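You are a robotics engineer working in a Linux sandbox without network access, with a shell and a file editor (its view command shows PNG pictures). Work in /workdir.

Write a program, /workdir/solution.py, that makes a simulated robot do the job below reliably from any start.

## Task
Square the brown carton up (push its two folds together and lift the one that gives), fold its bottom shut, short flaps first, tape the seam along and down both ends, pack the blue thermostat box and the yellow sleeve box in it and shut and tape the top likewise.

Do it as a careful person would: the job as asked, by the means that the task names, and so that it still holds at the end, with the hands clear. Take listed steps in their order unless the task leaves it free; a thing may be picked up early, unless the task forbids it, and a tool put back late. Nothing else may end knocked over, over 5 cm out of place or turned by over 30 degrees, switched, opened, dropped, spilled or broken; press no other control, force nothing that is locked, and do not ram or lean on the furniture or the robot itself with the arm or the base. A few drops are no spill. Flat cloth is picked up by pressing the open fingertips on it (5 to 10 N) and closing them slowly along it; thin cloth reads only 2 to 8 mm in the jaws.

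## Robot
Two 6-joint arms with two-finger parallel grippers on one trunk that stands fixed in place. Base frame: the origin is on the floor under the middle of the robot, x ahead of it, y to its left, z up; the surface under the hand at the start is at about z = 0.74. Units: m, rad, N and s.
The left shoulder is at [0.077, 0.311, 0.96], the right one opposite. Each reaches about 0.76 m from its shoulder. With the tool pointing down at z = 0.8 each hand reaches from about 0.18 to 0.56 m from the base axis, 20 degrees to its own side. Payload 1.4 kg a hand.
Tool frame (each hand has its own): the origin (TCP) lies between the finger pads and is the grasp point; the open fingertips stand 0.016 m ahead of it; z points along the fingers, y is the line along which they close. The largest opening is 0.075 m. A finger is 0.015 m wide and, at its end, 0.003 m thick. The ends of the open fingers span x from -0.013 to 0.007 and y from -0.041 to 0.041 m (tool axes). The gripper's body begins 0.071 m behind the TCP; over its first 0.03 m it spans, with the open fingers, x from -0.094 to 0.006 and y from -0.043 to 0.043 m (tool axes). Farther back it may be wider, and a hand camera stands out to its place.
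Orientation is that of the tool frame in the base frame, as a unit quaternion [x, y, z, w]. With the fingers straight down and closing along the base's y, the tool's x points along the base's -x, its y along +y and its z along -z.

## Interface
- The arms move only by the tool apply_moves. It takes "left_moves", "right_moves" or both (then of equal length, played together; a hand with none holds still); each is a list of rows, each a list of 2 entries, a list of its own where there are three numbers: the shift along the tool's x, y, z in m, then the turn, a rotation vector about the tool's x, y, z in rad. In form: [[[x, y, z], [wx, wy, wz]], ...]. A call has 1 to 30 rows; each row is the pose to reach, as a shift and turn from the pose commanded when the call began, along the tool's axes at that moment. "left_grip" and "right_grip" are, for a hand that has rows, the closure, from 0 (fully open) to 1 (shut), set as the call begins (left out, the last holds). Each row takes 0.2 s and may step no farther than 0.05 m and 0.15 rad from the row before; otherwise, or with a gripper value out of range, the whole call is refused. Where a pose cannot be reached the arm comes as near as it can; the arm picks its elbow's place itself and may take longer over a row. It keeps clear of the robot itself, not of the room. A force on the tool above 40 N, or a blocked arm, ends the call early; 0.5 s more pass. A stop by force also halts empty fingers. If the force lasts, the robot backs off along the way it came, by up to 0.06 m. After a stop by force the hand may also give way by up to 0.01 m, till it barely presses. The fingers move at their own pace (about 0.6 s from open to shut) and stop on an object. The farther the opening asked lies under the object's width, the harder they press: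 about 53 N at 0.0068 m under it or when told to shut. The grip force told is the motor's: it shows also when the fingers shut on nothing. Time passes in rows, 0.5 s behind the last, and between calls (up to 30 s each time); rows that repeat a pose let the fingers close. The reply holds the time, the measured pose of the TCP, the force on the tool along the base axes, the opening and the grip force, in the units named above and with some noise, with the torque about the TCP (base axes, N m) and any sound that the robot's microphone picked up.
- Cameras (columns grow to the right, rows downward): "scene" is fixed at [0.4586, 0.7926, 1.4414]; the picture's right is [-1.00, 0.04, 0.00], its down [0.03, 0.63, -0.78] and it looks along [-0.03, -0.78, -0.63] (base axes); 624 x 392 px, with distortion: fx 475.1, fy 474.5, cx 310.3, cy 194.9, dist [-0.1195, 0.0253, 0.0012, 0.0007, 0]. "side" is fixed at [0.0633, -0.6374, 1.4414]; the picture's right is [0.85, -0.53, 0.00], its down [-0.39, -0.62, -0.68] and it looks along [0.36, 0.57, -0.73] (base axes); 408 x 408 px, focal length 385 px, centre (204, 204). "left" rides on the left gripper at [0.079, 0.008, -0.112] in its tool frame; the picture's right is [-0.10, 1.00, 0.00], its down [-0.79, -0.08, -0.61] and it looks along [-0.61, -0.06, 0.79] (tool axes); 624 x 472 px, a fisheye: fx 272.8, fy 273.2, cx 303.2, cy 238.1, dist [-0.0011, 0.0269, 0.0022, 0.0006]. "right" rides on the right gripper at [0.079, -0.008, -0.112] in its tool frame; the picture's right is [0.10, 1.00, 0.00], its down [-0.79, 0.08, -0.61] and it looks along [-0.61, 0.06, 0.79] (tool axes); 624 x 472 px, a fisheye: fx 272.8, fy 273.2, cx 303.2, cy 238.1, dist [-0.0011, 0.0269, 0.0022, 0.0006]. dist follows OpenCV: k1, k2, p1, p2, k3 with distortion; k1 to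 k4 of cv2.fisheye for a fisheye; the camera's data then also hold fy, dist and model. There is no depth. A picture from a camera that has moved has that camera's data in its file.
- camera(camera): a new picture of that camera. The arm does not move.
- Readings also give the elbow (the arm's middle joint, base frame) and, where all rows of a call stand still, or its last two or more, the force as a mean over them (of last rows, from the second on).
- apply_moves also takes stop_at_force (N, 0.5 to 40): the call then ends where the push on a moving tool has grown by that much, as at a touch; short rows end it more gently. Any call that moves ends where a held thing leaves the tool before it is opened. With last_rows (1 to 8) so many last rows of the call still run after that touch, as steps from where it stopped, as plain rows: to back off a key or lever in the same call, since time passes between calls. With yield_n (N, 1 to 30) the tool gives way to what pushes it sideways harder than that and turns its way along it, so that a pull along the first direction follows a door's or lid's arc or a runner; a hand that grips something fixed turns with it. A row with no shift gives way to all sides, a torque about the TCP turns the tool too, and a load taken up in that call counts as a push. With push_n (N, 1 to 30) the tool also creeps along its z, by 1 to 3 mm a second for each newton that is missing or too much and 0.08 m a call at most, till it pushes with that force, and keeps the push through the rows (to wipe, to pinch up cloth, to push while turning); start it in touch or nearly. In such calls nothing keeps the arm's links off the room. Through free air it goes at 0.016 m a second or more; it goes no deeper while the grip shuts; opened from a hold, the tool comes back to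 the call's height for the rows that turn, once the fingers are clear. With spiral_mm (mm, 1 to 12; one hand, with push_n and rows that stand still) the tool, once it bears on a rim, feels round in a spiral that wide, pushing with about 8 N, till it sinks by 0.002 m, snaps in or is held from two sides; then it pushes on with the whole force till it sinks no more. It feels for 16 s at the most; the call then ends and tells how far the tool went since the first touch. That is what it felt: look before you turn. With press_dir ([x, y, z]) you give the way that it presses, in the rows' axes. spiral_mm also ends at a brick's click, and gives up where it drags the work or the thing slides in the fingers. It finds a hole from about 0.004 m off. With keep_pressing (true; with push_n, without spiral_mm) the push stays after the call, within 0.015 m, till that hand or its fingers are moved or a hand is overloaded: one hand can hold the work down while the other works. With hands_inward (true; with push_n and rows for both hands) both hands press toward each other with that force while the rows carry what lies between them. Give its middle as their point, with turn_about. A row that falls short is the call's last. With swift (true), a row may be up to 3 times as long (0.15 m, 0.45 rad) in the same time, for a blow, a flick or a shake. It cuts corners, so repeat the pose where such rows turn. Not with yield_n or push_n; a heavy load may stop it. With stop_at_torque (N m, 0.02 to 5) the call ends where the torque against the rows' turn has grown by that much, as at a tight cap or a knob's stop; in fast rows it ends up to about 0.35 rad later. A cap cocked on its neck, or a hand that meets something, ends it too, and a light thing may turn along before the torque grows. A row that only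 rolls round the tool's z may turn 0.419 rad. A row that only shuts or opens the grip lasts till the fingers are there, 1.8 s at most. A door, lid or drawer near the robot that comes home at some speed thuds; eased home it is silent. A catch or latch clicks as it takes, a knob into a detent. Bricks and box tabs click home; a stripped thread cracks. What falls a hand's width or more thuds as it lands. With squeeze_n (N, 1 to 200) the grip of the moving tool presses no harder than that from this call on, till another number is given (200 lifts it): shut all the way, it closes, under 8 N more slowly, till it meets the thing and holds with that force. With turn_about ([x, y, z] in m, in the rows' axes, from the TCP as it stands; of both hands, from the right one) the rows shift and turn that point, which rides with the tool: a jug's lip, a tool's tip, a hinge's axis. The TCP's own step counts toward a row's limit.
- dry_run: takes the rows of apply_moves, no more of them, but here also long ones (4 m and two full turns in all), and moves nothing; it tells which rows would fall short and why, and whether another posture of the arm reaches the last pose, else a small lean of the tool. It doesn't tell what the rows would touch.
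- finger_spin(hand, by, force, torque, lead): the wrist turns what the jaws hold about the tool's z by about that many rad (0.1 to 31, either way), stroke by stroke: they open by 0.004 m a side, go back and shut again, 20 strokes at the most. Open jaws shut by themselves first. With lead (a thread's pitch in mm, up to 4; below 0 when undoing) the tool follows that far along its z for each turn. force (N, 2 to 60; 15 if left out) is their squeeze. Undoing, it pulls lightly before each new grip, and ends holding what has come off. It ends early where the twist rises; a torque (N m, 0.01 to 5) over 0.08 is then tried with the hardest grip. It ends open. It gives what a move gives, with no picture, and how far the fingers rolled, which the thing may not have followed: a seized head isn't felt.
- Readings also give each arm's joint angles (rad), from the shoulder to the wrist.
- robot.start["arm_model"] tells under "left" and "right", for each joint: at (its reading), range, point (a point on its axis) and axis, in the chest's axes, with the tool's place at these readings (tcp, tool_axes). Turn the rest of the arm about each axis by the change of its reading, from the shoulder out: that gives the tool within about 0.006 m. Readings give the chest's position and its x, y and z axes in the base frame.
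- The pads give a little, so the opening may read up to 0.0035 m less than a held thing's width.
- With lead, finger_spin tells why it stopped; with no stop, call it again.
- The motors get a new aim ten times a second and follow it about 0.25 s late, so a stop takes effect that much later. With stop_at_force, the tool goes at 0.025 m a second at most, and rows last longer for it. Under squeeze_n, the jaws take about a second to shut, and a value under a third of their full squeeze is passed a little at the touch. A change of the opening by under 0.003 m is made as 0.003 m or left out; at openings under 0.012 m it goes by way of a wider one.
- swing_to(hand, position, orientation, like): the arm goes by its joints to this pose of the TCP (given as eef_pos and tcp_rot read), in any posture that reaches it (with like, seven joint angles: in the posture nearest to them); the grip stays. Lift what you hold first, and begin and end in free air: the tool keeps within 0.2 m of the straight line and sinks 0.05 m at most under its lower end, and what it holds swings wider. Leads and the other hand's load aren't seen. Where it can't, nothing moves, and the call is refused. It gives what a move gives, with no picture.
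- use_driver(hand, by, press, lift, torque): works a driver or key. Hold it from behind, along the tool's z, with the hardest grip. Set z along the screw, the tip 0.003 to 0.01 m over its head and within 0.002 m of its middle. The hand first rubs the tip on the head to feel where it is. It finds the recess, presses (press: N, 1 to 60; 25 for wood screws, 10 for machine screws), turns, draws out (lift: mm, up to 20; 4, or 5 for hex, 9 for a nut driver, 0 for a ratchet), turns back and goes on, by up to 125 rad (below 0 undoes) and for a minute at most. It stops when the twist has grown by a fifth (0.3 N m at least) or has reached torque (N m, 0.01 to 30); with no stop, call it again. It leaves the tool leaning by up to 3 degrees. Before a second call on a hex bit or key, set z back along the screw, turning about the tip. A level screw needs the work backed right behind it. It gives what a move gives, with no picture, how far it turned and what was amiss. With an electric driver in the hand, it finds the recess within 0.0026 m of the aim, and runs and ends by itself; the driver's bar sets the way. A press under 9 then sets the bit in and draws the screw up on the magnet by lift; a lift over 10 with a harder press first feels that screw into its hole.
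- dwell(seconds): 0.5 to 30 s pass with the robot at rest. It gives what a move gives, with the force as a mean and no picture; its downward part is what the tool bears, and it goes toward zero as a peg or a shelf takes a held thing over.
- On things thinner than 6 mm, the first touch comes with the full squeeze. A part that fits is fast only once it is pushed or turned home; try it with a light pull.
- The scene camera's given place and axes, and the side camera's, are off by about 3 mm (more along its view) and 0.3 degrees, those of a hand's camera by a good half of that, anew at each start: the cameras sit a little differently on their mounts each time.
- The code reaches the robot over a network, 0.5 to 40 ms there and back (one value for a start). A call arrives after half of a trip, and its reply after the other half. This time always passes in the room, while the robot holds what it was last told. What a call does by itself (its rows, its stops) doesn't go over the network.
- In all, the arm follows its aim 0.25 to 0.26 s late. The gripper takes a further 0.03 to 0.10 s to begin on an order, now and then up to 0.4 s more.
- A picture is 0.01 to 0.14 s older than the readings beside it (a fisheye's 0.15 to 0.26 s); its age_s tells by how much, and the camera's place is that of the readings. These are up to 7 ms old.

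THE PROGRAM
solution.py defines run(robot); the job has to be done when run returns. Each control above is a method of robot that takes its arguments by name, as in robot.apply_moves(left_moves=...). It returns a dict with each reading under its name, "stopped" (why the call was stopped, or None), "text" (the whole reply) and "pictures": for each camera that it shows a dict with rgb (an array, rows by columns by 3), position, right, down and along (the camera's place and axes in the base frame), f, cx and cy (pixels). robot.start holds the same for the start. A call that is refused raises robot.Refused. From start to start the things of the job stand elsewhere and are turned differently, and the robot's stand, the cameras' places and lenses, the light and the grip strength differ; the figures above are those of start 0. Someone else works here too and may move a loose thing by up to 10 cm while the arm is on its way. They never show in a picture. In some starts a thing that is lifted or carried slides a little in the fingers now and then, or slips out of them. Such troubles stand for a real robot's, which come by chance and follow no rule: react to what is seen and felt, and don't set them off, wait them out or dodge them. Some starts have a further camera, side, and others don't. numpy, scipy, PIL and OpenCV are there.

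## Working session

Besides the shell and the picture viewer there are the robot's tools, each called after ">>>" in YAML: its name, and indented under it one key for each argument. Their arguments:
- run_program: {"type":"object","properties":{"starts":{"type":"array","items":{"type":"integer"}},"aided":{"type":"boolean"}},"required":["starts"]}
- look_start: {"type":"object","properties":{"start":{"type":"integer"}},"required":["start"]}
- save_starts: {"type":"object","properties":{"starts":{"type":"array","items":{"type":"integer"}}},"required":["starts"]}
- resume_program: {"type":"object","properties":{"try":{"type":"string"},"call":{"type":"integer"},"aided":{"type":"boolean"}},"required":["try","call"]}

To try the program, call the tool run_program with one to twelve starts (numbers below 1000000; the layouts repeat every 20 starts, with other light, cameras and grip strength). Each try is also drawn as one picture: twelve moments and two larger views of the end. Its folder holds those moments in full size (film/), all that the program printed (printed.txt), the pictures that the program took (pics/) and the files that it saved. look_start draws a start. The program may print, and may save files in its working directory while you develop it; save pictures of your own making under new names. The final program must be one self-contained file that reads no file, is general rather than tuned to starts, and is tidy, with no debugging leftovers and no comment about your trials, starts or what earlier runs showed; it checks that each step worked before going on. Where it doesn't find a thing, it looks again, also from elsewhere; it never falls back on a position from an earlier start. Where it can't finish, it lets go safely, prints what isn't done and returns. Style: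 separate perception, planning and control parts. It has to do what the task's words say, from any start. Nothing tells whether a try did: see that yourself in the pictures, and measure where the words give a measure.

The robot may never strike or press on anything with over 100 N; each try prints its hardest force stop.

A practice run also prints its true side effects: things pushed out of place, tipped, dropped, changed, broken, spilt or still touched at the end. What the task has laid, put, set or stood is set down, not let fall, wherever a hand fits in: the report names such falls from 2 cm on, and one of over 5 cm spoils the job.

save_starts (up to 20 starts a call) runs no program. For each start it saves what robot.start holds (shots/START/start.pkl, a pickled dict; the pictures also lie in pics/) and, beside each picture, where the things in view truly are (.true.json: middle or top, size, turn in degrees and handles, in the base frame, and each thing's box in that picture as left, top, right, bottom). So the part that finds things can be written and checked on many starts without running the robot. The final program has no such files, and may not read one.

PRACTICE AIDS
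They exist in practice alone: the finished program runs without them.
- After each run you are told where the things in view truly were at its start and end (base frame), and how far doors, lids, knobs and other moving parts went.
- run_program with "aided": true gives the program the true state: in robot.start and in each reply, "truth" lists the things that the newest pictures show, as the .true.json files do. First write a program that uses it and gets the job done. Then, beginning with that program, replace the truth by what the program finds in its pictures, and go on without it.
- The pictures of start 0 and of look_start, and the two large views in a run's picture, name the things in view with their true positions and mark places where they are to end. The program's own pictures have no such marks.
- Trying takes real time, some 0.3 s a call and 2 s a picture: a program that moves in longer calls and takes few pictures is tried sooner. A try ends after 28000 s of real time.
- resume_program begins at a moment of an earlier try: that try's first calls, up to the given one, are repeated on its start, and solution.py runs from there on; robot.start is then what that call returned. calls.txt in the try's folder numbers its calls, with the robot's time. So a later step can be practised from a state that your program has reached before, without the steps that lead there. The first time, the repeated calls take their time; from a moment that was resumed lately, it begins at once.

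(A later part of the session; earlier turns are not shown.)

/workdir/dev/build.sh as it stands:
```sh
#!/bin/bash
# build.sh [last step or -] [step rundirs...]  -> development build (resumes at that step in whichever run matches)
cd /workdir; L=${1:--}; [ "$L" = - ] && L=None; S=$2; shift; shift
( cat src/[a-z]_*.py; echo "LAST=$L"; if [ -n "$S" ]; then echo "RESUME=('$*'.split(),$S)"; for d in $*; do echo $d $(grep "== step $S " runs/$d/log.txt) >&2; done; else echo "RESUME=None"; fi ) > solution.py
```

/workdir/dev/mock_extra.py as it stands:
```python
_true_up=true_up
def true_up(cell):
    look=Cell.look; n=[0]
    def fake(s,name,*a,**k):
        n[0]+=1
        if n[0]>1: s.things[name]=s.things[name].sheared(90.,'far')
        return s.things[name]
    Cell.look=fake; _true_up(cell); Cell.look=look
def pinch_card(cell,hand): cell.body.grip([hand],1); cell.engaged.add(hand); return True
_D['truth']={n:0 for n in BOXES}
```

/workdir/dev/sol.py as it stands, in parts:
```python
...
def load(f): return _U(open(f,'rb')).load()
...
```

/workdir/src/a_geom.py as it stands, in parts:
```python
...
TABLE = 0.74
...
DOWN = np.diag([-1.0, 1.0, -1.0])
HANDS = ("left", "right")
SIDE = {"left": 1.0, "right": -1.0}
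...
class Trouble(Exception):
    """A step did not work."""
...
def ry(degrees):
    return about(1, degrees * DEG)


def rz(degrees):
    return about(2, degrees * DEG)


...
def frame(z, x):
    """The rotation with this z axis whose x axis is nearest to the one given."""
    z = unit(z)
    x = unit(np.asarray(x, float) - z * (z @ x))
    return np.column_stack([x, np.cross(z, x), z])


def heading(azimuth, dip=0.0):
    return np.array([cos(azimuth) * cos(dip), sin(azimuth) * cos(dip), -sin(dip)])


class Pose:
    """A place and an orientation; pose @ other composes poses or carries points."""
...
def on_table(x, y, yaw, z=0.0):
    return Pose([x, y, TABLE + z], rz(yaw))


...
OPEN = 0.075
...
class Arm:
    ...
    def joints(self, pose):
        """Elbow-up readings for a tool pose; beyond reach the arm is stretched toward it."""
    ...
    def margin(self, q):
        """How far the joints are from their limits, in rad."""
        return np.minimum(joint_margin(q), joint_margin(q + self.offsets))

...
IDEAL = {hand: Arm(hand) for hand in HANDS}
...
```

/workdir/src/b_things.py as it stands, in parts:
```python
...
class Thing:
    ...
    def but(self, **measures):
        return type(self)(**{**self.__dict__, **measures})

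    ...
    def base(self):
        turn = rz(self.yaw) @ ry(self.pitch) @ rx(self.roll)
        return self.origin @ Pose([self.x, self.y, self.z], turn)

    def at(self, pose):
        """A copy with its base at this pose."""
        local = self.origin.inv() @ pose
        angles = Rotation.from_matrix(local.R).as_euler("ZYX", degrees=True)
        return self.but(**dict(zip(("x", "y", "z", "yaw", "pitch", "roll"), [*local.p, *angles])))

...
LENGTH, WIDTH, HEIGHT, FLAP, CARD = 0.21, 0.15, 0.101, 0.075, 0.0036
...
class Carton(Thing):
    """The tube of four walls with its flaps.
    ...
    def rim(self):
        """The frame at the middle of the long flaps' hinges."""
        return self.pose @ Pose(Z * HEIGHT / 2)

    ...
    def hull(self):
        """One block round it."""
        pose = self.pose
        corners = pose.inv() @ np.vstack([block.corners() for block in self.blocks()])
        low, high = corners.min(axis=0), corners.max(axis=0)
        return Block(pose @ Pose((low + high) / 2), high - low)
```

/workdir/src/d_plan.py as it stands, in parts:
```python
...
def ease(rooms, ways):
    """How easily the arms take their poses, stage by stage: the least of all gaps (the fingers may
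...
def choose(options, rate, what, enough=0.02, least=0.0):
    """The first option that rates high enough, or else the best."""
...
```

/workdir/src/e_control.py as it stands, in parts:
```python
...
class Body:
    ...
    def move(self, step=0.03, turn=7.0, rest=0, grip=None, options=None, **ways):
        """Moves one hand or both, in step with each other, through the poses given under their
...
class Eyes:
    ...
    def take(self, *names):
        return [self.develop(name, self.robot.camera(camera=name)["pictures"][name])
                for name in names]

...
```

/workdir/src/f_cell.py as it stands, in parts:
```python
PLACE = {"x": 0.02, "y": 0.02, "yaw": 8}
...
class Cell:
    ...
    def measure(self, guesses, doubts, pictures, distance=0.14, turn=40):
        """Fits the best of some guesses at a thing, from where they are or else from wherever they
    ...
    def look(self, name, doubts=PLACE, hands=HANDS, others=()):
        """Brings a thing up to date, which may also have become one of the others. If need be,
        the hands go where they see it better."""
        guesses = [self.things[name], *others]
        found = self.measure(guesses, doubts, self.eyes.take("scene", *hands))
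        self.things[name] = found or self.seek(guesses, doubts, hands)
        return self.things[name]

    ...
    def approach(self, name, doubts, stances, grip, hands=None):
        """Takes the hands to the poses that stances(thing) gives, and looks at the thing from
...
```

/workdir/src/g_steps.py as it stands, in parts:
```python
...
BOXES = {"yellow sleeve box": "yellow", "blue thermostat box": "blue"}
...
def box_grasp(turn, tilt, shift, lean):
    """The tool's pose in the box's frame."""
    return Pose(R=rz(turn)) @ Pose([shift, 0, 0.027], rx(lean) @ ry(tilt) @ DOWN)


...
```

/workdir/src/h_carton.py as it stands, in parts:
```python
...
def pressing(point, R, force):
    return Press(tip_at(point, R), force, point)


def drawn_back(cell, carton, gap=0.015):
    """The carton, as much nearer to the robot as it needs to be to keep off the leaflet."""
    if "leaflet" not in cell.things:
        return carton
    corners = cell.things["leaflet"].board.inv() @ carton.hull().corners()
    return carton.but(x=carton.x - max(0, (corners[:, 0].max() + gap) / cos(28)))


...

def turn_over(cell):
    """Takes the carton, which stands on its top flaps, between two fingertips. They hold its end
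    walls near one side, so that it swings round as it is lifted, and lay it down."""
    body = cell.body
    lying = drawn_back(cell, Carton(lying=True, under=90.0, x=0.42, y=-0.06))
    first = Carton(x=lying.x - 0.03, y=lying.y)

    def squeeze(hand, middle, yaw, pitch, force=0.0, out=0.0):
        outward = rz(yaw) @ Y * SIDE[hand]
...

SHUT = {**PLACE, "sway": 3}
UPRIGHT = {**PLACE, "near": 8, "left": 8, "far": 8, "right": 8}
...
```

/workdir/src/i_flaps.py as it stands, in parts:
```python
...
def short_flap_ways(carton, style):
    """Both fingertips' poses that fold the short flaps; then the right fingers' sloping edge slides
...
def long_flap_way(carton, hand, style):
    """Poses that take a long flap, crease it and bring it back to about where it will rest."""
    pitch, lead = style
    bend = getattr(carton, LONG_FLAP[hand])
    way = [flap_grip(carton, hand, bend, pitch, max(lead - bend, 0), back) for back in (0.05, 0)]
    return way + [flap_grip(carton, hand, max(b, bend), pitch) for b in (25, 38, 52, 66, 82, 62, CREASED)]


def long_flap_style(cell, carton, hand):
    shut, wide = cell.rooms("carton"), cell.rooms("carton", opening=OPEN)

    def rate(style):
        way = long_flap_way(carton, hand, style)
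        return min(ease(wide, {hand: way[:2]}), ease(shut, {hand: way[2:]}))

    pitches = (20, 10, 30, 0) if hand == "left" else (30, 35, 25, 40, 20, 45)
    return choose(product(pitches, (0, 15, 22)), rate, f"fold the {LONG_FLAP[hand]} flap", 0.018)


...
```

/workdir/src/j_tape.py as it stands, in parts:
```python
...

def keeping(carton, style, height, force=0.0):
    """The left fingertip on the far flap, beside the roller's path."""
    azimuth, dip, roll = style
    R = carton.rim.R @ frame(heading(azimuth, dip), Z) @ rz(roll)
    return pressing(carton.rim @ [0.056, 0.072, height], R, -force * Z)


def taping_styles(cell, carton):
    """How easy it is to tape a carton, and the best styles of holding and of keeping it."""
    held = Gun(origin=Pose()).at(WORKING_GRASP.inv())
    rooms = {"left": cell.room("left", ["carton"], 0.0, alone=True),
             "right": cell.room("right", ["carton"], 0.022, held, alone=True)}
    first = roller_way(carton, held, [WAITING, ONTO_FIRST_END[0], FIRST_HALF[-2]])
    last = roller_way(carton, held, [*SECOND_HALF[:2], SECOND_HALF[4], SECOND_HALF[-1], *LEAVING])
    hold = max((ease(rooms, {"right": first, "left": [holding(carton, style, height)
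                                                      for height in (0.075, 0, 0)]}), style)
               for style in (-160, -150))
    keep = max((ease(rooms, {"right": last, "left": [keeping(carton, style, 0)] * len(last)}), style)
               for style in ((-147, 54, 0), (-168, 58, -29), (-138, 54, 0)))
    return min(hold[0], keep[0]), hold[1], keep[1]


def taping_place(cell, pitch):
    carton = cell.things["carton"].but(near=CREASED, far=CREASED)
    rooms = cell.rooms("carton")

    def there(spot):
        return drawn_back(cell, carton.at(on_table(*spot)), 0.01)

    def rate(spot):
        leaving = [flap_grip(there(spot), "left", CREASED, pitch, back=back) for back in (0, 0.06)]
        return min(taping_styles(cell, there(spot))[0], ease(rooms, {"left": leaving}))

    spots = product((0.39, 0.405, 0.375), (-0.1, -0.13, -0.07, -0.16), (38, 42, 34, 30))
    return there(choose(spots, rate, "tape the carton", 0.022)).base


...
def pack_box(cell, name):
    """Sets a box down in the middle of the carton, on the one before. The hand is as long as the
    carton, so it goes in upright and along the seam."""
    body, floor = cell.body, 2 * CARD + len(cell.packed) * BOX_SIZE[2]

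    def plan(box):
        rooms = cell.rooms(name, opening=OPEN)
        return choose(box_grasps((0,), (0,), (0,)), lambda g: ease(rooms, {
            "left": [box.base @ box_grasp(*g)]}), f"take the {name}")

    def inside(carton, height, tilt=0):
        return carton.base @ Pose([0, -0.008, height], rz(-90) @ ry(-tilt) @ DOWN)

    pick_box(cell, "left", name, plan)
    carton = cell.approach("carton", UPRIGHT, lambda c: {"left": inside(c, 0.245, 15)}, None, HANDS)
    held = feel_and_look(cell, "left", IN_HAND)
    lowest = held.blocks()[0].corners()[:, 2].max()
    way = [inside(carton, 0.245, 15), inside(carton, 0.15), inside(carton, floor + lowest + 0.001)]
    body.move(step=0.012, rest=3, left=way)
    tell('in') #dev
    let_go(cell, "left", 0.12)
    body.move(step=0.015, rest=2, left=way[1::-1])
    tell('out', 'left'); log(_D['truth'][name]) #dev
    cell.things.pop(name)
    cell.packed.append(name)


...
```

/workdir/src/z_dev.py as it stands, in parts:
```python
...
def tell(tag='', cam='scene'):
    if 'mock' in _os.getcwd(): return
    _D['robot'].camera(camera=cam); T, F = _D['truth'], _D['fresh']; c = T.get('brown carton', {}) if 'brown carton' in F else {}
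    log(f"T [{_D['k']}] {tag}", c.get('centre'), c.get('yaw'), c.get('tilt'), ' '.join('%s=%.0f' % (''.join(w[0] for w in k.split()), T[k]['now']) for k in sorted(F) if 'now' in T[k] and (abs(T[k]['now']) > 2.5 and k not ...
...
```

```bash
cd /workdir && python3 - <<'E'
p='src/j_tape.py'; s=open(p).read()
s=s.replace("for style in (-160, -150))","for style in range(-163, -145, 3))")
s=s.replace("for style in ((-147, 54, 0), (-168, 58, -29), (-138, 54, 0)))","for style in range(-154, -133, 4))")
s=s.replace('''def keeping(carton, style, height, force=0.0):''','''def keeping(carton, azimuth, height, force=0.0):''')
s=s.replace('''    azimuth, dip, roll = style
    R = carton.rim.R @ frame(heading(azimuth, dip), Z) @ rz(roll)
''','''    R = carton.rim.R @ frame(heading(azimuth, 47), Z)
''')
s=s.replace("spots = product((0.39, 0.405, 0.375), (-0.1, -0.13, -0.07, -0.16), (38, 42, 34, 30))","spots = product((0.395, 0.41), (-0.1, -0.08, -0.12, -0.14), (39, 42, 36, 33, 30))")
s=s.replace('"tape the carton", 0.022)','"tape the carton", 0.019)')
open(p,'w').write(s)

p='src/h_carton.py'; s=open(p).read()
old=s[s.index('def turn_over('):s.index('SHUT = {')]
new='''def between_tips(hand, pivot, yaw, pitch, force=0.0, out=0.0):
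    """A fingertip on the carton's end wall, on the line along the seam through a pivot."""
    outward = rz(yaw) @ Y * SIDE[hand]
    R = rz(yaw) @ ry(-pitch) @ frame([0, -SIDE[hand], -1], -X)
    return pressing(pivot + outward * (LENGTH / 2 + 0.004 + out), R, -force * outward)


def rolling_way(hand, stages, pitch):
    """A hand's poses that squeeze the carton and take it through stages (pivot, yaw, pitch), of
    which the first has the pitch given here; then they let it go."""
    (first, yaw, _), last = stages[0], stages[-1]
    stages = [(first, yaw, pitch)] + stages[1:]
    way = [between_tips(hand, *stages[0], 0, out) for out in (0.035, 0.005)]
    for a, b in zip(stages, stages[1:]):
        way += [between_tips(hand, *[u + share * (v - u) for u, v in zip(a, b)], 7)
                for share in (0, 0.33, 0.67)]
    return way + [between_tips(hand, *last, *stage) for stage in ((7, 0), (0, 0.003), (0, 0.04))]


def roll(cell, spot, goal, goal_spot):
    """Takes the carton between two fingertips, by a spot on the near side of its end walls, and
    rolls it a quarter turn away from the robot. Its weight swings it the way that the hands turn."""
    body = cell.body

    def ways(carton):
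        first, last = carton.pose @ spot, goal.pose @ goal_spot
        ready = np.array([last[0] - 0.06, last[1], first[2]])
        corners = (carton.hull().corners() - first) @ carton.base.R
        radius = np.hypot(corners[:, 0].max(), corners[:, 2].min())
        high = np.array([last[0] - 0.02, last[1], TABLE + radius + 0.01])
        stages = [(first, carton.yaw, None), (ready, goal.yaw, 52), ((ready + high) / 2, goal.yaw, 40),
                  (high, goal.yaw, 18), (high + 0.01 * X, goal.yaw, -12), (last, goal.yaw, -20)]
        rooms = cell.rooms("carton")
        return {hand: rolling_way(hand, stages, choose(
            (52, 40, 28, 15, 0), lambda pitch: ease(rooms, {hand: rolling_way(hand, stages, pitch)}),
            "roll the carton over", 0.012)) for hand in HANDS}

    carton = cell.approach("carton", SHUT, lambda c: {
        hand: way[0] for hand, way in ways(c).items()}, grip=1)
    plan = ways(carton)
    body.move(step=0.006, rest=2, **{hand: way[:3] for hand, way in plan.items()})
    body.move(step=0.01, turn=3, **{hand: way[3:6] for hand, way in plan.items()}); tell('ready') #dev
    body.move(step=0.01, turn=3, **{hand: way[6:12] for hand, way in plan.items()}); tell('high') #dev
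    body.move(step=0.01, turn=3, **{hand: way[12:15] for hand, way in plan.items()}); tell('turned') #dev
    body.move(step=0.008, turn=3, rest=2, **{hand: way[15:-2] for hand, way in plan.items()}); tell('down') #dev
    body.move(step=0.008, rest=2, **{hand: way[-2:] for hand, way in plan.items()})
    cell.things["carton"] = goal


def turn_over(cell):
    """Lays the carton, which stands on its top flaps, on its side."""
    before = cell.things["carton"]
    lying = drawn_back(cell, Carton(lying=True, under=90.0, x=0.43, y=-0.05))
    roll(cell, [-0.04, 0, -0.009], lying, [0.04, 0, 0.009])
    if not cell.look("carton", PLACE, others=[before]).lying:
        raise Trouble("the carton has not rolled over")


def stand_upright(cell):
    before = cell.things["carton"]
    upright = drawn_back(cell, Carton(under=90.0, x=0.43, y=-0.05))
    roll(cell, [0, 0, 0.033], upright, [0, 0, 0.033])
    if cell.look("carton", UPRIGHT, others=[before]).lying:
        raise Trouble("the carton has not stood up")


'''
s=s.replace(old,new)
open(p,'w').write(s)
E
dev/build.sh -; dev/sp <<'E'
cell=load('/workdir/runs/060_start19/step10.pkl')[0]
rooms=cell.rooms('carton')
for z,xs in ((.857,(.33,.36,.39)),(.92,(.38,.42)),(.819,(.36,.39,.42)),(.864,(.40,.43)),(.825,(.36,.40,.43))):
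  for x in xs:
   for yaw in (0,15):
    print(z,x,yaw,*[h+' '+' '.join('%3.0f'%(1e3*ease(rooms,{h:[between_tips(h,np.array([x,-.05,z]),yaw,p,0,o) for o in (0,.035)]})) for p in (65,52,40,20,0,-12,-20,-30)) for h in HANDS])
E
```

```text
0.857 0.33 0 left  10   6  17  61  78  73  60  39 right  -7  -4  11  53  73  55  42  26
0.857 0.33 15 left -49 -30  -1  37  59  72  70  59 right  22  41  54  67  45  25  11  -6
0.857 0.36 0 left  21  35  43  80  77  69  51  29 right   4  21  35  69  73  50  36  18
0.857 0.36 15 left -18 -23  -0  48  71  77  70  60 right  34  46  54  67  38  16   1 -19
0.857 0.39 0 left  24  47  63  85  77  60  41  16 right  16  32  50  70  68  44  29   9
0.857 0.39 15 left  12   7  18  60  84  76  70  61 right  38  47  55  67  30   5 -13 -39
0.92 0.38 0 left  36  53  71  85  68  42  24   2 right  22  41  60  70  47  25  11  -6
0.92 0.38 15 left  15  33  47  70  87  76  70  57 right  37  46  55  51  12 -11 -28 -51
0.92 0.42 0 left  51  68  87  84  58  29   8 -20 right  36  55  67  70  41  17   0 -20
0.92 0.42 15 left  31  46  60  85  86  76  65  46 right  39  47  55  45  -1 -34 -60 -70
0.819 0.36 0 left   8  32  38  59  67  53  42  29 right  -6  16  29  49  73  63  47  29
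0.819 0.36 15 left -17 -23 -21  13  58  49  37  22 right  33  46  54  67  50  26  11 -10
0.819 0.39 0 left -13  16  43  68  67  54  43  26 right   8  28  45  70  73  56  39  19
0.819 0.39 15 left  -5   7   9  33  66  51  39  24 right  38  47  55  67  41  15  -3 -30
0.819 0.42 0 left -14  15  43  70  68  54  39  10 right  19  41  57  70  73  48  30   8
0.819 0.42 15 left   5  33  39  60  67  50  38  23 right  39  47  55  67  31   0 -26 -51
0.864 0.4 0 left  31  52  68  84  77  54  35  10 right  20  37  55  70  64  40  24   4
0.864 0.4 15 left  18  18  31  65  86  76  70  62 right  38  47  55  67  25  -2 -21 -60
0.864 0.43 0 left  31  61  81  84  74  43  22  -9 right  32  49  67  70  58  32  14  -8
0.864 0.43 15 left  28  40  53  77  85  76  69  61 right  39  47  55  62  14 -20 -49 -59
0.825 0.36 0 left  12  33  38  62  72  59  48  34 right  -0  17  29  52  73  61  46  27
0.825 0.36 15 left -18 -23 -21  18  63  55  43  28 right  33  46  54  67  48  25   9 -11
0.825 0.4 0 left  -9  21  49  73  73  60  46  20 right  16  33  49  70  73  52  35  14
0.825 0.4 15 left   3  18  19  45  72  56  44  29 right  38  47  55  67  37   9 -10 -47
0.825 0.43 0 left  -8  21  49  74  73  54  32   1 right  25  45  62  70  71  43  25   2
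0.825 0.43 15 left  12  36  48  72  74  56  44  29 right  39  47  55  67  25  -8 -42 -52
```

```bash
cd /workdir && python3 - <<'E'
p='src/h_carton.py'; s=open(p).read()
old=s[s.index('def rolling_way('):s.index('SHUT = {')]
new='''def squeezing_way(hand, stages):
    """A hand's poses that squeeze the carton, take it through stages (pivot, yaw, pitch) and let
    it go."""
    way = [between_tips(hand, *stages[0], 0, out) for out in (0.035, 0.005)]
    for a, b in zip(stages, stages[1:]):
        way += [between_tips(hand, *[u + share * (v - u) for u, v in zip(a, b)], 7)
                for share in (0, 0.33, 0.67)]
    return way + [between_tips(hand, *stages[-1], *push) for push in ((7, 0), (0, 0.003), (0, 0.035))]


def roll(cell, spot, landed, goal, goal_spot):
    """Takes the carton between two fingertips, by a spot on the near side of its end walls, and
    rolls it a quarter turn away from the robot; its weight swings it the way that the hands turn.
    Then it is slid from where it has landed to its goal."""
    body = cell.body

    def way(carton, hand, pitch, spared):
        first, down, last = carton.pose @ spot, landed.pose @ goal_spot, goal.pose @ goal_spot
        corners = (carton.hull().corners() - first) @ carton.base.R
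        radius = np.hypot(corners[:, 0].max(), corners[:, 2].min())
        ready = np.array([np.clip(first[0], 0.365, 0.39), down[1], first[2]])
        high = np.array([down[0] - 0.42 * radius, down[1], TABLE + radius + 0.01])
        return squeezing_way(hand, [
            (first, carton.yaw, pitch), (ready, 0, 52 - spared), (high, 0, 20), (high, 0, spared - 12),
            ((high + down) / 2 + 0.005 * Z, 0, spared - 12), (down, 0, spared - 12), (last, goal.yaw, 5)])

    def ways(carton):
        rooms = cell.rooms("carton")
        return {hand: way(carton, hand, *choose(
            [(pitch, spared) for spared in (0, 4, 8) for pitch in (52 - spared, 38, 24, 10)],
            lambda style: ease(rooms, {hand: way(carton, hand, *style)}), "roll the carton over", 0.012))
            for hand in HANDS}

    plan = ways(cell.approach("carton", SHUT if cell.things["carton"].under < 45 else PLACE, lambda c: {
        hand: way[0] for hand, way in ways(c).items()}, grip=1))
    body.move(step=0.006, rest=2, **{hand: way[:3] for hand, way in plan.items()})
    for tag, a, b in (('ready', 3, 6), ('high', 6, 9), ('turned', 9, 12), ('down', 12, 18), ('last', 18, 21)): body.move(step=0.01, turn=3, **{hand: way[a:b] for hand, way in plan.items()}); tell(tag) #dev
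    #body.move(step=0.01, turn=3, rest=2, **{hand: way[3:-2] for hand, way in plan.items()})
    body.move(step=0.008, rest=2, **{hand: way[-2:] for hand, way in plan.items()})
    cell.things["carton"] = goal


def turn_over(cell):
    """Lays the carton, which stands on its top flaps, on its side."""
    before = cell.things["carton"]
    lying = drawn_back(cell, Carton(lying=True, under=90.0, x=0.43, y=-0.05))
    roll(cell, [-0.04, 0, -0.009], lying, lying, [0.04, 0, 0.009])
    if not cell.look("carton", PLACE, others=[before]).lying:
        raise Trouble("the carton has not rolled over")


def stand_upright(cell):
    before, spot = cell.things["carton"], [0, 0, 0.033]
    landed = drawn_back(cell, Carton(under=90.0, x=0.42, y=-0.05))
    roll(cell, spot, landed, landed.but(x=0.355, y=-0.045, yaw=12.0), spot)
    if cell.look("carton", UPRIGHT, others=[before]).lying:
        raise Trouble("the carton has not stood up")


'''
s=s.replace(old,new)
open(p,'w').write(s)
E
dev/build.sh -; OMP_NUM_THREADS=1 ERR=1 python3 dev/mock3.py 19 4; dev/build.sh 13 10 060_start19; grep -E 'choose|!!' /tmp/mock/4/log.txt | tail -22
```

```text
failed in stand_bottom_up Trouble("a pose is out of the right arm's reach")
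start 4 41 calls 101 s robot 3 s cpu {'margin': (0.15, 32), 'fixed': (0.01, 17, 'left'), 'arms': (0.057, 17)}
start 19 202 calls 612 s robot 16 s cpu {'margin': (0.08, 152), 'fixed': (0.024, 164, 'left'), 'arms': (0.003, 184)}
choose move the yellow sleeve box (180, 0, 0, 0) 0.015
choose move the yellow sleeve box (180, 0, 0, 0) 0.015
choose move the blue thermostat box (180, 0, 0, 0) 0.015
choose move the blue thermostat box (180, 0, 0, 0) 0.015
choose slide the carton (-60, 60, 0.07) 0.033
choose slide the carton (30, 75, 0) 0.03
choose slide the carton (-60, 60, 0.07) 0.033
choose slide the carton (30, 75, 0) 0.03
choose slide the carton (-60, 60, 0.07) 0.033
choose slide the carton (30, 75, 0) 0.03
choose stand the carton up  0.01
choose square the carton (-80, 35) 0.018
choose square the carton (-80, 35) 0.018
!! Trouble("a pose is out of the right arm's reach") 060_start19 == step 10 turn_over at call 262 t=423 real=318
```

>>> resume_program:
  try: "060_start19"
  call: 262
  aided: true

```text
start 19: the program ran to its end; ended at 508 s after 58 calls; force stops 0; side effects: pk sleeves is still touched; picture: runs/061_start19/film.png
truly, at the start (base frame, m): brown carton middle [0.4, -0.152, 0.742], turned -87.0 degrees; blue thermostat box middle [0.406, 0.105, 0.76], turned -89.0 degrees; brown carton inside top [0.356, -0.154, 0.818], turned -87.0 degrees; yellow sleeve box middle [0.52, 0.207, 0.76], turned -124.0 degrees; brown carton left bottom flap middle [0.314, -0.127, 0.748], turned to 0.0 degrees (shut 90.0, open 0.0); brown carton front bottom flap middle [0.312, -0.157, 0.742], turned to 0.0 degrees (shut 90.0, open 0.0); brown carton left wall middle [0.399, -0.122, 0.748], turned to 2.0 degrees (shut 90.0, open 0.0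); brown carton back bottom flap middle [0.32, -0.306, 0.751], turned to 0.0 degrees (shut 90.0, open 0.0); brown carton left top flap middle [0.484, -0.118, 0.748], turned to 0.0 degrees (shut 90.0, open 0.0); brown carton back wall middle [0.408, -0.302, 0.751], turned to 178.0 degrees (shut 90.0, open 0.0); brown carton front top flap middle [0.489, -0.147, 0.742], turned to 0.0 degrees (shut 90.0, open 0.0); brown carton right bottom flap middle [0.325, -0.336, 0.744], turned to -0.0 degrees (shut 90.0, open 0.0); brown carton right wall middle [0.41, -0.332, 0.744], turned to 2.0 degrees (shut 90.0, open 0.0); brown carton back top flap middle [0.497, -0.297, 0.751], turned to 0.0 degrees (shut 90.0, open 0.0)
truly, at the end (base frame, m): brown carton middle [0.431, -0.03, 0.792], turned -78.0 degrees; blue thermostat box middle [0.338, 0.203, 0.76], turned 0.0 degrees; brown carton inside top [0.356, -0.046, 0.748], turned -78.0 degrees; yellow sleeve box middle [0.359, -0.064, 0.976], turned 102.0 degrees; brown carton back top flap middle [0.282, -0.062, 0.881], turned to 1.3 degrees (shut 90.0, open 0.0); brown carton front top flap middle [0.431, -0.03, 0.881], turned to -0.1 degrees (shut 90.0, open 0.0); brown carton right top flap middle [0.378, -0.15, 0.877], turned to 1.0 degrees (shut 90.0, open 0.0); brown carton left top flap middle [0.334, 0.059, 0.877], turned to -1.3 degrees (shut 90.0, open 0.0); brown carton back wall middle [0.281, -0.062, 0.792], turned to 90.4 degrees (shut 90.0, open 0.0); brown carton right wall middle [0.378, -0.151, 0.792], turned to 89.6 degrees (shut 90.0, open 0.0); brown carton left wall middle [0.334, 0.058, 0.792], turned to 89.6 degrees (shut 90.0, open 0.0); brown carton right bottom flap middle [0.37, -0.113,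 0.746], turned to 89.9 degrees (shut 90.0, open 0.0); brown carton back bottom flap middle [0.318, -0.054, 0.742], turned to 90.2 degrees (shut 90.0, open 0.0); brown carton front bottom flap middle [0.394, -0.038, 0.742], turned to 90.2 degrees (shut 90.0, open 0.0); brown carton left bottom flap middle [0.342, 0.021, 0.746], turned to 89.9 degrees (shut 90.0, open 0.0); leaflet middle [0.773, -0.123, 0.873], turned -98.0 degrees
truly, parts that move: brown carton left bottom flap turns from 90 (shut) to 0 (open) degrees: 0 at the start, 0 to 99.3 on the way, 89.9 at the end; brown carton front bottom flap turns from 90 (shut) to 0 (open) degrees: 0 at the start, -1.5 to 90.3 on the way, 90.2 at the end; brown carton left wall turns from 90 (shut) to 0 (open) degrees: 2 at the start, 2 to 89.7 on the way, 89.6 at the end; brown carton back bottom flap turns from 90 (shut) to 0 (open) degrees: 0 at the start, -2.2 to 90.3 on the way, 90.2 at the end; brown carton left top flap turns from 90 (shut) to 0 (open) degrees: 0 at the start, -1.4 to 0 on the way, -1.3 at the end; brown carton back wall turns from 90 (shut) to 0 (open) degrees: 178 at the start, 90.3 to 178 on the way, 90.4 at the end; brown carton front top flap turns from 90 (shut) to 0 (open) degrees: 0 at the start, -0.1 to 7.9 on the way, -0.1 at the end; brown carton right bottom flap turns from 90 (shut) to 0 (open) degrees: -0 at the start, -0 to 100.6 on the way, 89.9 at the end
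failed in pack Trouble("a pose is out of the left arm's reach")
```

```bash
cd /workdir && W=200 dev/lg 061_start19 10 '^T|^#|!!|TEXT|==|choose|^\{'; tail -8 /tmp/mock/4/log.txt | cut -c1-200; grep cal /tmp/mock/4/log.txt | head -2
```

```text
== step 10 turn_over at call 263 t=0 real=272
choose roll the carton over (10, 0) 0.013
choose roll the carton over (52, 0) 0.022
# [269] fit1 carton q=0.85 sc17/17 le87/101 ri105/128 x=0.382 y=-0.072 yaw=37 sway=-0 sd1.6  n[-1  1 -1] f[-2  2  0] l[-2  2 -1] r[-1  2 -1] | bbf=90 fbf=90 lbf=90 lw=90 rbf=90
choose roll the carton over (10, 4) 0.018
choose roll the carton over (52, 0) 0.022
T [272] ready [0.328, -0.052, 0.866] -89.0 90 bbf=90 fbf=90 lbf=90 lw=90 rbf=90 rw=90
T [274] high [0.327, -0.053, 0.947] -90.0 124 bbf=90 fbf=90 lbf=90 lw=90 rbf=90 rw=90
T [276] turned [0.346, -0.053, 0.953] -90.0 157 bbf=90 fbf=90 lbf=90 lw=90 rw=90
T [278] down [0.43, -0.05, 0.895] -90.0 180 bbf=90 fbf=90 lbf=90 lw=90 rw=90
T [280] last [0.431, -0.05, 0.896] -90.0 180 bbf=90 fbf=90 lbf=90 lw=90 rw=90
# [284] fit2 carton q=0.87 sc22/22 le88/108 ri93/104 x=0.432 y=-0.049 yaw=-0 sd1.6  f[0 1 0] n[0 2 0] l[1 0 1] r[0 1 1] | bbf=90 fbf=90 lbf=90 lw=90
== step 11 stand_upright at call 284 t=459 real=320
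choose roll the carton over (52, 0) 0.015
choose roll the carton over (52, 0) 0.028
# [289] fit3 carton q=0.87 sc22/22 le91/95 ri69/93 x=0.431 y=-0.050 yaw=-0 sd1.6  f[-1  0  0] n[-1  1  0] l[-1  0  1] r[-1  0  1] | bbf=90 fbf=90 lbf=90 lw=90
choose roll the carton over (52, 0) 0.015
choose roll the carton over (52, 0) 0.028
T [292] ready [0.429, -0.051, 0.896] -90.0 180 bbf=90 fbf=90 lbf=90 lw=90 rw=90
T [294] high [0.441, -0.052, 0.914] -90.0 150 bbf=90 fbf=90 lbf=90 lw=90 rw=90
T [296] turned [0.455, -0.052, 0.865] -90.0 116 bbf=90 fbf=90 lbf=90 lw=90 rw=90
T [298] down [0.496, -0.05, 0.793] -90.0 90 bbf=90 fbf=90 lbf=90 lw=90 rw=90
T [300] last [0.432, -0.03, 0.793] -79.0 90 bbf=90 fbf=90 lbf=90 lw=90 rw=90
# [304] fit4 carton q=0.93 sc14/14 le82/90 ri80/86 x=0.356 y=-0.046 yaw=12 near=2 left=-3 far=-0 right=0 sd1.7  f[ 0 -1  0] n[0 0 0] l[0 0 0] r[0 0 0] | bbf=90 fbf=90 lbf=90 lw=90 rbf=90
== step 12 pack at call 304 t=486 real=359
choose take the yellow sleeve box (0, 0, 0, 0) 0.038
# [309] fit5 yellow q=1.00 sc0/0 le67/67 x=0.502 y=0.205 yaw=-1 sd2.5 err [-2.  1.  0.] yaw -0.6 tilt 0
# [316] fit6 carton q=0.96 sc45/46 le64/65 ri53/58 x=0.356 y=-0.042 yaw=12 near=2 left=-1 far=-1 right=-0 sd2.3  f[0 3 0] n[0 4 0] l[0 5 0] r[0 4 0] | bbf=90 fbf=90 lbf=90 lw=90 rbf=90
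# [317] fit7 yellow q=1.00 le38/38 x=-0.003 y=-0.000 z=0.029 yaw=180 pitch=-1 sd1.1 err [ 1.  1. -0.] yaw -0.3 tilt 15
!! Trouble("a pose is out of the left arm's reach") 
 [39] t=96 l [0.276 0.022 0.905] e[-0.  0. -0.] 0.0d F[-1. -0. -0.] w0.000
   TEXT ['heard: rip snap']
 [40] t=99 l [0.278 0.098 0.905] e[-0.  0. -0.] 0.0d F[-1. -0. -0.] w0.000
   TEXT ['heard: rip snap']
 [41] t=101 r [ 0.41  -0.034  0.976] e[ 0. -0.  0.] 0.0d F[-0. -1. -0.] w0.030
   TEXT ['heard: rip snap']
reach right [ 0.408 -0.05   1.034] [ 0.626  0.678  0.681  1.634  1.348 -1.236]
!! Trouble("a pose is out of the right arm's reach") 
== step 0 survey at call 0 t=0 real=0
== step 1 calibrate at call 0 t=0 real=0
```

```bash
cd /workdir && W=200 dev/lg 061_start19 12; dev/sp <<'E'
cell=load('/workdir/runs/061_start19/step12.pkl')[0]
c=cell.things['carton']; rooms=cell.rooms('carton')
for x,y,yaw in ((.356,-.042,12),(.356,-.0,12),(.356,.03,0),(.34,.03,20)):
  c=c.but(x=x,y=y,yaw=yaw); print(x,y,yaw)
  for h in (.245,.21,.18,.15,.12,.075,.035):
    print(h,*['%s %.2f'%(t,rooms['left'].arm.margin(rooms['left'].arm.joints(c.base @ Pose([0, -0.008, h], rz(-90) @ ry(-t) @ DOWN)))) for t in (0,8,15)],rooms['left'].arm.joints(c.base @ Pose([0, -0.008, h], rz(-90) @ DOWN)))
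E
```

```text
== step 12 pack at call 304 t=486 real=359
 [305] t=490 r [ 0.338 -0.201  1.011] e[0. 0. 1.] 0.7d F[ 4. -2.  2.] w0.000
choose take the yellow sleeve box (0, 0, 0, 0) 0.038
 [307] t=495 l [0.504 0.204 0.839] e[ 1. -0.  1.] 0.3d F[-8.  2. -0.] w0.075
# [309] fit5 yellow q=1.00 sc0/0 le67/67 x=0.502 y=0.205 yaw=-1 sd2.5 err [-2.  1.  0.] yaw -0.6 tilt 0
 [310] t=497 l [0.501 0.204 0.767] e[-1. -1.  0.] 0.2d F[2. 1. 1.] w0.075
 [311] t=501 l [0.501 0.205 0.766] e[-1.  0. -1.] 0.2d F[-2.  1.  0.] w0.053
 [312] t=503 l [0.501 0.205 0.836] e[-0.  0. -3.] 0.1d F[-0.  0. -2.] w0.053
 [313] t=507 l [ 0.359 -0.058  0.983] e[-1. -1. -4.] 0.5d F[ 3. -3. -2.] w0.053
# [316] fit6 carton q=0.96 sc45/46 le64/65 ri53/58 x=0.356 y=-0.042 yaw=12 near=2 left=-1 far=-1 right=-0 sd2.3  f[0 3 0] n[0 4 0] l[0 5 0] r[0 4 0] | bbf=90 fbf=90 lbf=90 lw=90 rbf=90
# [317] fit7 yellow q=1.00 le38/38 x=-0.003 y=-0.000 z=0.029 yaw=180 pitch=-1 sd1.1 err [ 1.  1. -0.] yaw -0.3 tilt 15
reach left [ 0.358 -0.05   0.89 ] [ 0.896  1.199  0.307  1.681  1.576 -0.483]
!! Trouble("a pose is out of the left arm's reach") 
0.356 -0.042 12
0.245 0 -0.34 8 -0.25 15 0.02 [ 0.895  1.07   0.242  1.877  1.576 -0.478]
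0.21 0 -0.28 8 -0.09 15 0.22 [ 0.895  1.126  0.242  1.82   1.576 -0.478]
0.18 0 -0.25 8 0.11 15 0.35 [ 0.895  1.178  0.242  1.768  1.576 -0.478]
0.15 0 -0.20 8 0.25 15 0.47 [ 0.895  1.205  0.295  1.687  1.576 -0.478]
0.12 0 0.07 8 0.37 15 0.57 [ 0.895  1.103  0.62   1.465  1.576 -0.478]
0.075 0 0.25 8 0.51 15 0.72 [ 0.895  1.105  0.795  1.288  1.576 -0.478]
0.035 0 0.37 8 0.63 15 0.83 [ 0.895  1.146  0.874  1.167  1.576 -0.478]
0.356 -0.0 12
0.245 0 -0.37 8 -0.06 15 0.16 [ 0.84   1.041  0.242  1.906  1.576 -0.534]
0.21 0 -0.15 8 0.13 15 0.32 [ 0.84   0.947  0.555  1.686  1.576 -0.534]
0.18 0 0.02 8 0.26 15 0.44 [ 0.84   0.888  0.787  1.514  1.576 -0.534]
0.15 0 0.15 8 0.37 15 0.55 [ 0.84   0.875  0.93   1.384  1.576 -0.534]
0.12 0 0.26 8 0.48 15 0.65 [ 0.84   0.884  1.032  1.272  1.576 -0.534]
0.075 0 0.41 8 0.62 15 0.80 [ 0.84   0.925  1.138  1.125  1.576 -0.534]
0.035 0 0.52 8 0.74 15 0.92 [ 0.84   0.984  1.193  1.011  1.576 -0.534]
0.356 0.03 0
0.245 0 -0.16 8 0.03 15 0.17 [ 0.814  0.783  0.712  1.694  1.576 -0.769]
0.21 0 0.02 8 0.19 15 0.32 [ 0.814  0.731  0.946  1.512  1.576 -0.769]
0.18 0 0.15 8 0.31 15 0.43 [ 0.814  0.72   1.083  1.385  1.576 -0.769]
0.15 0 0.26 8 0.42 15 0.54 [ 0.814  0.727  1.19   1.272  1.576 -0.769]
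0.12 0 0.37 8 0.52 15 0.65 [ 0.814  0.749  1.272  1.167  1.576 -0.769]
0.075 0 0.51 8 0.67 15 0.80 [ 0.814  0.804  1.362  1.023  1.576 -0.769]
0.035 0 0.63 8 0.79 15 0.92 [ 0.814  0.872  1.411  0.907  1.576 -0.769]
0.34 0.03 20
0.245 0 -0.15 8 0.09 15 0.27 [ 0.807  0.775  0.726  1.688  1.576 -0.427]
0.21 0 0.03 8 0.24 15 0.41 [ 0.807  0.725  0.956  1.508  1.576 -0.427]
0.18 0 0.15 8 0.36 15 0.52 [ 0.807  0.715  1.092  1.382  1.576 -0.427]
0.15 0 0.27 8 0.47 15 0.63 [ 0.807  0.723  1.198  1.268  1.576 -0.427]
0.12 0 0.37 8 0.57 15 0.74 [ 0.807  0.745  1.28   1.164  1.576 -0.427]
0.075 0 0.52 8 0.72 15 0.89 [ 0.807  0.8    1.369  1.02   1.576 -0.427]
0.035 0 0.63 8 0.84 15 1.02 [ 0.807  0.868  1.418  0.904  1.576 -0.427]
```

```bash
cd /workdir && dev/sp <<'E'
cell=load('/workdir/runs/061_start19/step12.pkl')[0]
c0=cell.things['carton'].but(near=0,far=0,left=0,right=0)
for n in BOXES: cell.things.pop(n)
def log(*a): pass
def best(opts,rate): return max(rate(o) for o in opts)
for arms in (dict(cell.body.arms),IDEAL):
 cell.body.arms=arms
 shut,wide=cell.rooms('carton'),cell.rooms('carton',opening=OPEN)
 def lf(c,hand):
    def rate(style):
        way = long_flap_way(c, hand, style); return min(ease(wide, {hand: way[:2]}), ease(shut, {hand: way[2:]}))
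    return best(product((20, 10, 30, 0) if hand == "left" else (30, 35, 25, 40, 20, 45), (0, 15, 22)),rate)
 for x in (.35,.375):
  for y in (-.05,-.02,.01):
   o=''
   for yaw in (5,12,20,28):
    c=c0.but(x=x,y=y,yaw=yaw)
    r=[ease(wide,{'left':[c.base @ Pose([0, 0, h], rz(-90) @ ry(-t) @ DOWN) for h,t in ((.235,12),(.15,3),(.04,0))]}),
       best(product((90, 96), (12, 0)), lambda s: ease(shut, short_flap_ways(c, s))), lf(c,'left'), lf(c,'right')]
    o+=' | %d: '%yaw+' '.join('%3.0f'%(1e3*v) for v in r)
   print(x,y,o)
E
```

```text
0.35 -0.05  | 5:  -3   9   3 -13 | 12:  -1  21  16   5 | 20:   1  20  16  11 | 28:   2  18  -2  17
0.35 -0.02  | 5:  10   0   5 -22 | 12:  11  15   7   1 | 20:  13  18   8  11 | 28:  14  18   3  17
0.35 0.01  | 5:  16  -7   1 -26 | 12:  18   7   1  -8 | 20:  20  17   3  11 | 28:  21  16   8  16
0.375 -0.05  | 5: -25  13   8  -4 | 12: -25  21  13  13 | 20: -25  20  14  18 | 28: -25  10   9  21
0.375 -0.02  | 5:  -0   4   8 -12 | 12:   2  19   6  10 | 20:   3  19   7  18 | 28:   5  14  14  23
0.375 0.01  | 5:  10  -3   0 -16 | 12:  11  11   1   2 | 20:  13  17  12  18 | 28:  15  16  13  24
0.35 -0.05  | 5:   8  15   4   1 | 12:  10  24  12  17 | 20:  11  24  16  23 | 28:  12  12  -6  26
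0.35 -0.02  | 5:  18   7   2  -6 | 12:  19  21   8  15 | 20:  21  24   9  23 | 28:  22  16  -2  28
0.35 0.01  | 5:  24  -1   1  -9 | 12:  25  14   1   8 | 20:  27  24   4  22 | 28:  28  20   7  27
0.375 -0.05  | 5: -14  18   5  10 | 12: -11  24  14  18 | 20:  -9  22  14  23 | 28:  -8   2   5  25
0.375 -0.02  | 5:  10  10   8   3 | 12:  12  24   6  17 | 20:  13  24   7  23 | 28:  15   6  11  28
0.375 0.01  | 5:  18   3   0   0 | 12:  20  18   1  17 | 20:  21  21  12  26 | 28:  23  10  13  31
```

```bash
cd /workdir && dev/sp <<'E'
cell=load('/workdir/runs/061_start19/step12.pkl')[0]
c0=cell.things['carton'].but(near=0,far=0,left=0,right=0)
for n in BOXES: cell.things.pop(n)
shut,wide=cell.rooms('carton'),cell.rooms('carton',opening=OPEN)
for spot in ((.365,-.01,20),(.385,0,20),(.4,.02,22)):
  c=c0.at(on_table(*spot)); print(spot)
  for p in (0,10,20,30,40):
    way=long_flap_way(c,'left',(p,0)); print(p,end=' '); why(wide,{'left':way[:2]}); print('  ',end=''); why(shut,{'left':way[2:]})
E
```

```text
(0.365, -0.01, 20)
0 left: margin -0.70 (pose 0 joint 3) shelf 0.009 (p0 s44) table 0.076 (p0 s44) mastI 0.191 (p0 s29) shelfI 0.014 (p0 s44) blocks 0.429 (p1 s18)
  left: margin -0.48 (pose 4 joint 3) shelf -0.004 (p4 s44) table 0.079 (p0 s44) mastI 0.209 (p4 s44) shelfI 0.005 (p4 s44) blocks 0.356 (p4 s24)
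10 left: margin -0.05 (pose 0 joint 2) shelf 0.006 (p0 s44) table 0.100 (p1 s44) mastI 0.186 (p1 s8) shelfI 0.010 (p0 s44) blocks 0.428 (p1 s18)
  left: margin -0.26 (pose 4 joint 3) shelf 0.013 (p4 s44) table 0.097 (p4 s37) mastI 0.201 (p0 s7) shelfI 0.022 (p2 s44) blocks 0.342 (p4 s24)
20 left: margin 0.12 (pose 0 joint 2) shelf 0.013 (p0 s44) table 0.126 (p1 s44) mastI 0.184 (p1 s8) shelfI 0.012 (p0 s44) blocks 0.427 (p1 s18)
  left: margin 0.06 (pose 4 joint 3) shelf 0.027 (p0 s44) table 0.099 (p4 s37) mastI 0.195 (p0 s7) shelfI 0.030 (p0 s44) blocks 0.330 (p4 s24)
30 left: margin 0.31 (pose 0 joint 2) shelf 0.030 (p1 s44) table 0.152 (p1 s44) mastI 0.183 (p1 s8) shelfI 0.031 (p1 s44) blocks 0.427 (p1 s18)
  left: margin 0.06 (pose 4 joint 4) shelf 0.042 (p0 s44) table 0.101 (p4 s37) mastI 0.195 (p0 s7) shelfI 0.044 (p0 s44) blocks 0.316 (p4 s33)
40 left: margin 0.50 (pose 1 joint 2) shelf 0.050 (p1 s44) table 0.173 (p1 s25) mastI 0.179 (p1 s8) shelfI 0.050 (p1 s44) blocks 0.426 (p1 s18)
  left: margin 0.10 (pose 4 joint 4) shelf 0.064 (p0 s44) table 0.093 (p4 s17) mastI 0.193 (p0 s7) shelfI 0.066 (p0 s44) blocks 0.283 (p4 s17)
(0.385, 0, 20)
0 left: margin -0.54 (pose 0 joint 3) shelf 0.029 (p0 s44) table 0.076 (p0 s44) mastI 0.209 (p1 s0) shelfI 0.034 (p0 s44) blocks 0.412 (p1 s18)
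  left: margin -0.40 (pose 4 joint 3) shelf 0.016 (p4 s44) table 0.079 (p0 s44) mastI 0.215 (p0 s0) shelfI 0.026 (p4 s44) blocks 0.339 (p4 s24)
10 left: margin 0.01 (pose 0 joint 2) shelf 0.026 (p0 s44) table 0.101 (p1 s44) mastI 0.192 (p1 s7) shelfI 0.029 (p0 s44) blocks 0.411 (p1 s18)
  left: margin -0.18 (pose 4 joint 3) shelf 0.034 (p4 s44) table 0.097 (p4 s37) mastI 0.209 (p0 s7) shelfI 0.041 (p2 s44) blocks 0.325 (p4 s24)
20 left: margin 0.18 (pose 0 joint 2) shelf 0.029 (p0 s44) table 0.126 (p1 s44) mastI 0.189 (p1 s8) shelfI 0.030 (p0 s44) blocks 0.410 (p1 s18)
  left: margin 0.15 (pose 4 joint 4) shelf 0.047 (p0 s44) table 0.099 (p4 s37) mastI 0.199 (p0 s7) shelfI 0.050 (p0 s44) blocks 0.313 (p4 s24)
30 left: margin 0.36 (pose 0 joint 2) shelf 0.047 (p1 s44) table 0.153 (p1 s44) mastI 0.186 (p1 s8) shelfI 0.048 (p1 s44) blocks 0.410 (p1 s18)
  left: margin 0.04 (pose 4 joint 4) shelf 0.060 (p0 s44) table 0.101 (p4 s37) mastI 0.197 (p0 s7) shelfI 0.062 (p0 s44) blocks 0.299 (p4 s33)
40 left: margin 0.54 (pose 1 joint 2) shelf 0.063 (p1 s44) table 0.173 (p1 s25) mastI 0.181 (p1 s8) shelfI 0.063 (p1 s44) blocks 0.410 (p1 s18)
  left: margin -0.11 (pose 4 joint 3) shelf 0.080 (p0 s44) table 0.088 (p4 s17) mastI 0.196 (p0 s7) shelfI 0.082 (p0 s44) blocks 0.273 (p4 s14)
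(0.4, 0.02, 22)
0 left: margin -0.52 (pose 0 joint 3) shelf 0.036 (p0 s44) table 0.076 (p0 s44) mastI 0.213 (p1 s0) shelfI 0.041 (p0 s44) blocks 0.403 (p1 s18)
  left: margin -0.39 (pose 4 joint 3) shelf 0.025 (p4 s44) table 0.079 (p0 s44) mastI 0.219 (p0 s0) shelfI 0.035 (p4 s44) blocks 0.334 (p4 s24)
10 left: margin 0.02 (pose 0 joint 2) shelf 0.033 (p0 s44) table 0.101 (p1 s44) mastI 0.195 (p1 s7) shelfI 0.036 (p0 s44) blocks 0.402 (p1 s18)
  left: margin -0.16 (pose 4 joint 3) shelf 0.042 (p4 s44) table 0.097 (p4 s37) mastI 0.215 (p0 s7) shelfI 0.050 (p2 s44) blocks 0.320 (p4 s24)
20 left: margin 0.19 (pose 0 joint 2) shelf 0.035 (p0 s44) table 0.126 (p1 s44) mastI 0.194 (p1 s8) shelfI 0.036 (p0 s44) blocks 0.401 (p1 s18)
  left: margin 0.13 (pose 4 joint 4) shelf 0.055 (p0 s44) table 0.099 (p4 s37) mastI 0.203 (p0 s7) shelfI 0.057 (p0 s44) blocks 0.307 (p4 s24)
30 left: margin 0.37 (pose 0 joint 2) shelf 0.054 (p1 s44) table 0.153 (p1 s44) mastI 0.190 (p1 s8) shelfI 0.054 (p0 s44) blocks 0.401 (p1 s18)
  left: margin 0.04 (pose 4 joint 4) shelf 0.068 (p0 s44) table 0.102 (p4 s37) mastI 0.200 (p0 s7) shelfI 0.069 (p0 s44) blocks 0.295 (p4 s33)
40 left: margin 0.55 (pose 1 joint 2) shelf 0.068 (p1 s44) table 0.173 (p1 s25) mastI 0.186 (p1 s8) shelfI 0.069 (p1 s44) blocks 0.401 (p1 s18)
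  left: margin -0.20 (pose 4 joint 3) shelf 0.084 (p4 s0) table 0.086 (p4 s17) mastI 0.200 (p0 s7) shelfI 0.082 (p4 s0) blocks 0.273 (p4 s14)
```

```bash
cd /workdir && python3 - <<'E'
p='src/h_carton.py'; s=open(p).read()
s=s.replace("roll(cell, spot, landed, landed.but(x=0.355, y=-0.045, yaw=12.0), spot)","roll(cell, spot, landed, drawn_back(cell, landed.but(x=0.365, y=-0.005, yaw=20.0)), spot)")
open(p,'w').write(s)
p='src/i_flaps.py'; s=open(p).read()
s=s.replace("pitches = (20, 10, 30, 0) if","pitches = (20, 15, 25, 10, 30, 5) if")
open(p,'w').write(s)
p='src/g_steps.py'; s=open(p).read()
s=s.replace("Pose([shift, 0, 0.027]","Pose([shift, 0, 0.03]")
open(p,'w').write(s)
p='src/j_tape.py'; s=open(p).read()
s=s.replace("Pose([0, -0.008, height], rz(-90)","Pose([0, -0.003, height], rz(-90)")
s=s.replace("inside(c, 0.245, 15)","inside(c, 0.24, 14)").replace("way = [inside(carton, 0.245, 15), inside(carton, 0.15), inside(carton, floor + lowest + 0.001)]","way = [inside(carton, 0.24, 14), inside(carton, 0.16, 5), inside(carton, 0.11),\n           inside(carton, floor + lowest + 0.001)]")
s=s.replace("left=way[1::-1])","left=way[2::-1])")
s=s.replace("    cell.things.pop(name)\n    cell.packed","    cell.measure([cell.things[name].but(z=floor)], {**PLACE, 'z': 0.005}, cell.eyes.take('left', 'right'), 0.01, 5) #dev\n    cell.things.pop(name)\n    cell.packed")
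open(p,'w').write(s)
E
dev/build.sh -; OMP_NUM_THREADS=1 python3 dev/mock3.py 19; dev/build.sh - 11 061_start19
```

```text
start 19 203 calls 625 s robot 16 s cpu {'margin': (0.1, 152), 'fixed': (0.019, 148, 'left'), 'arms': (0.007, 185)}061_start19 == step 11 stand_upright at call 284 t=459 real=320
```

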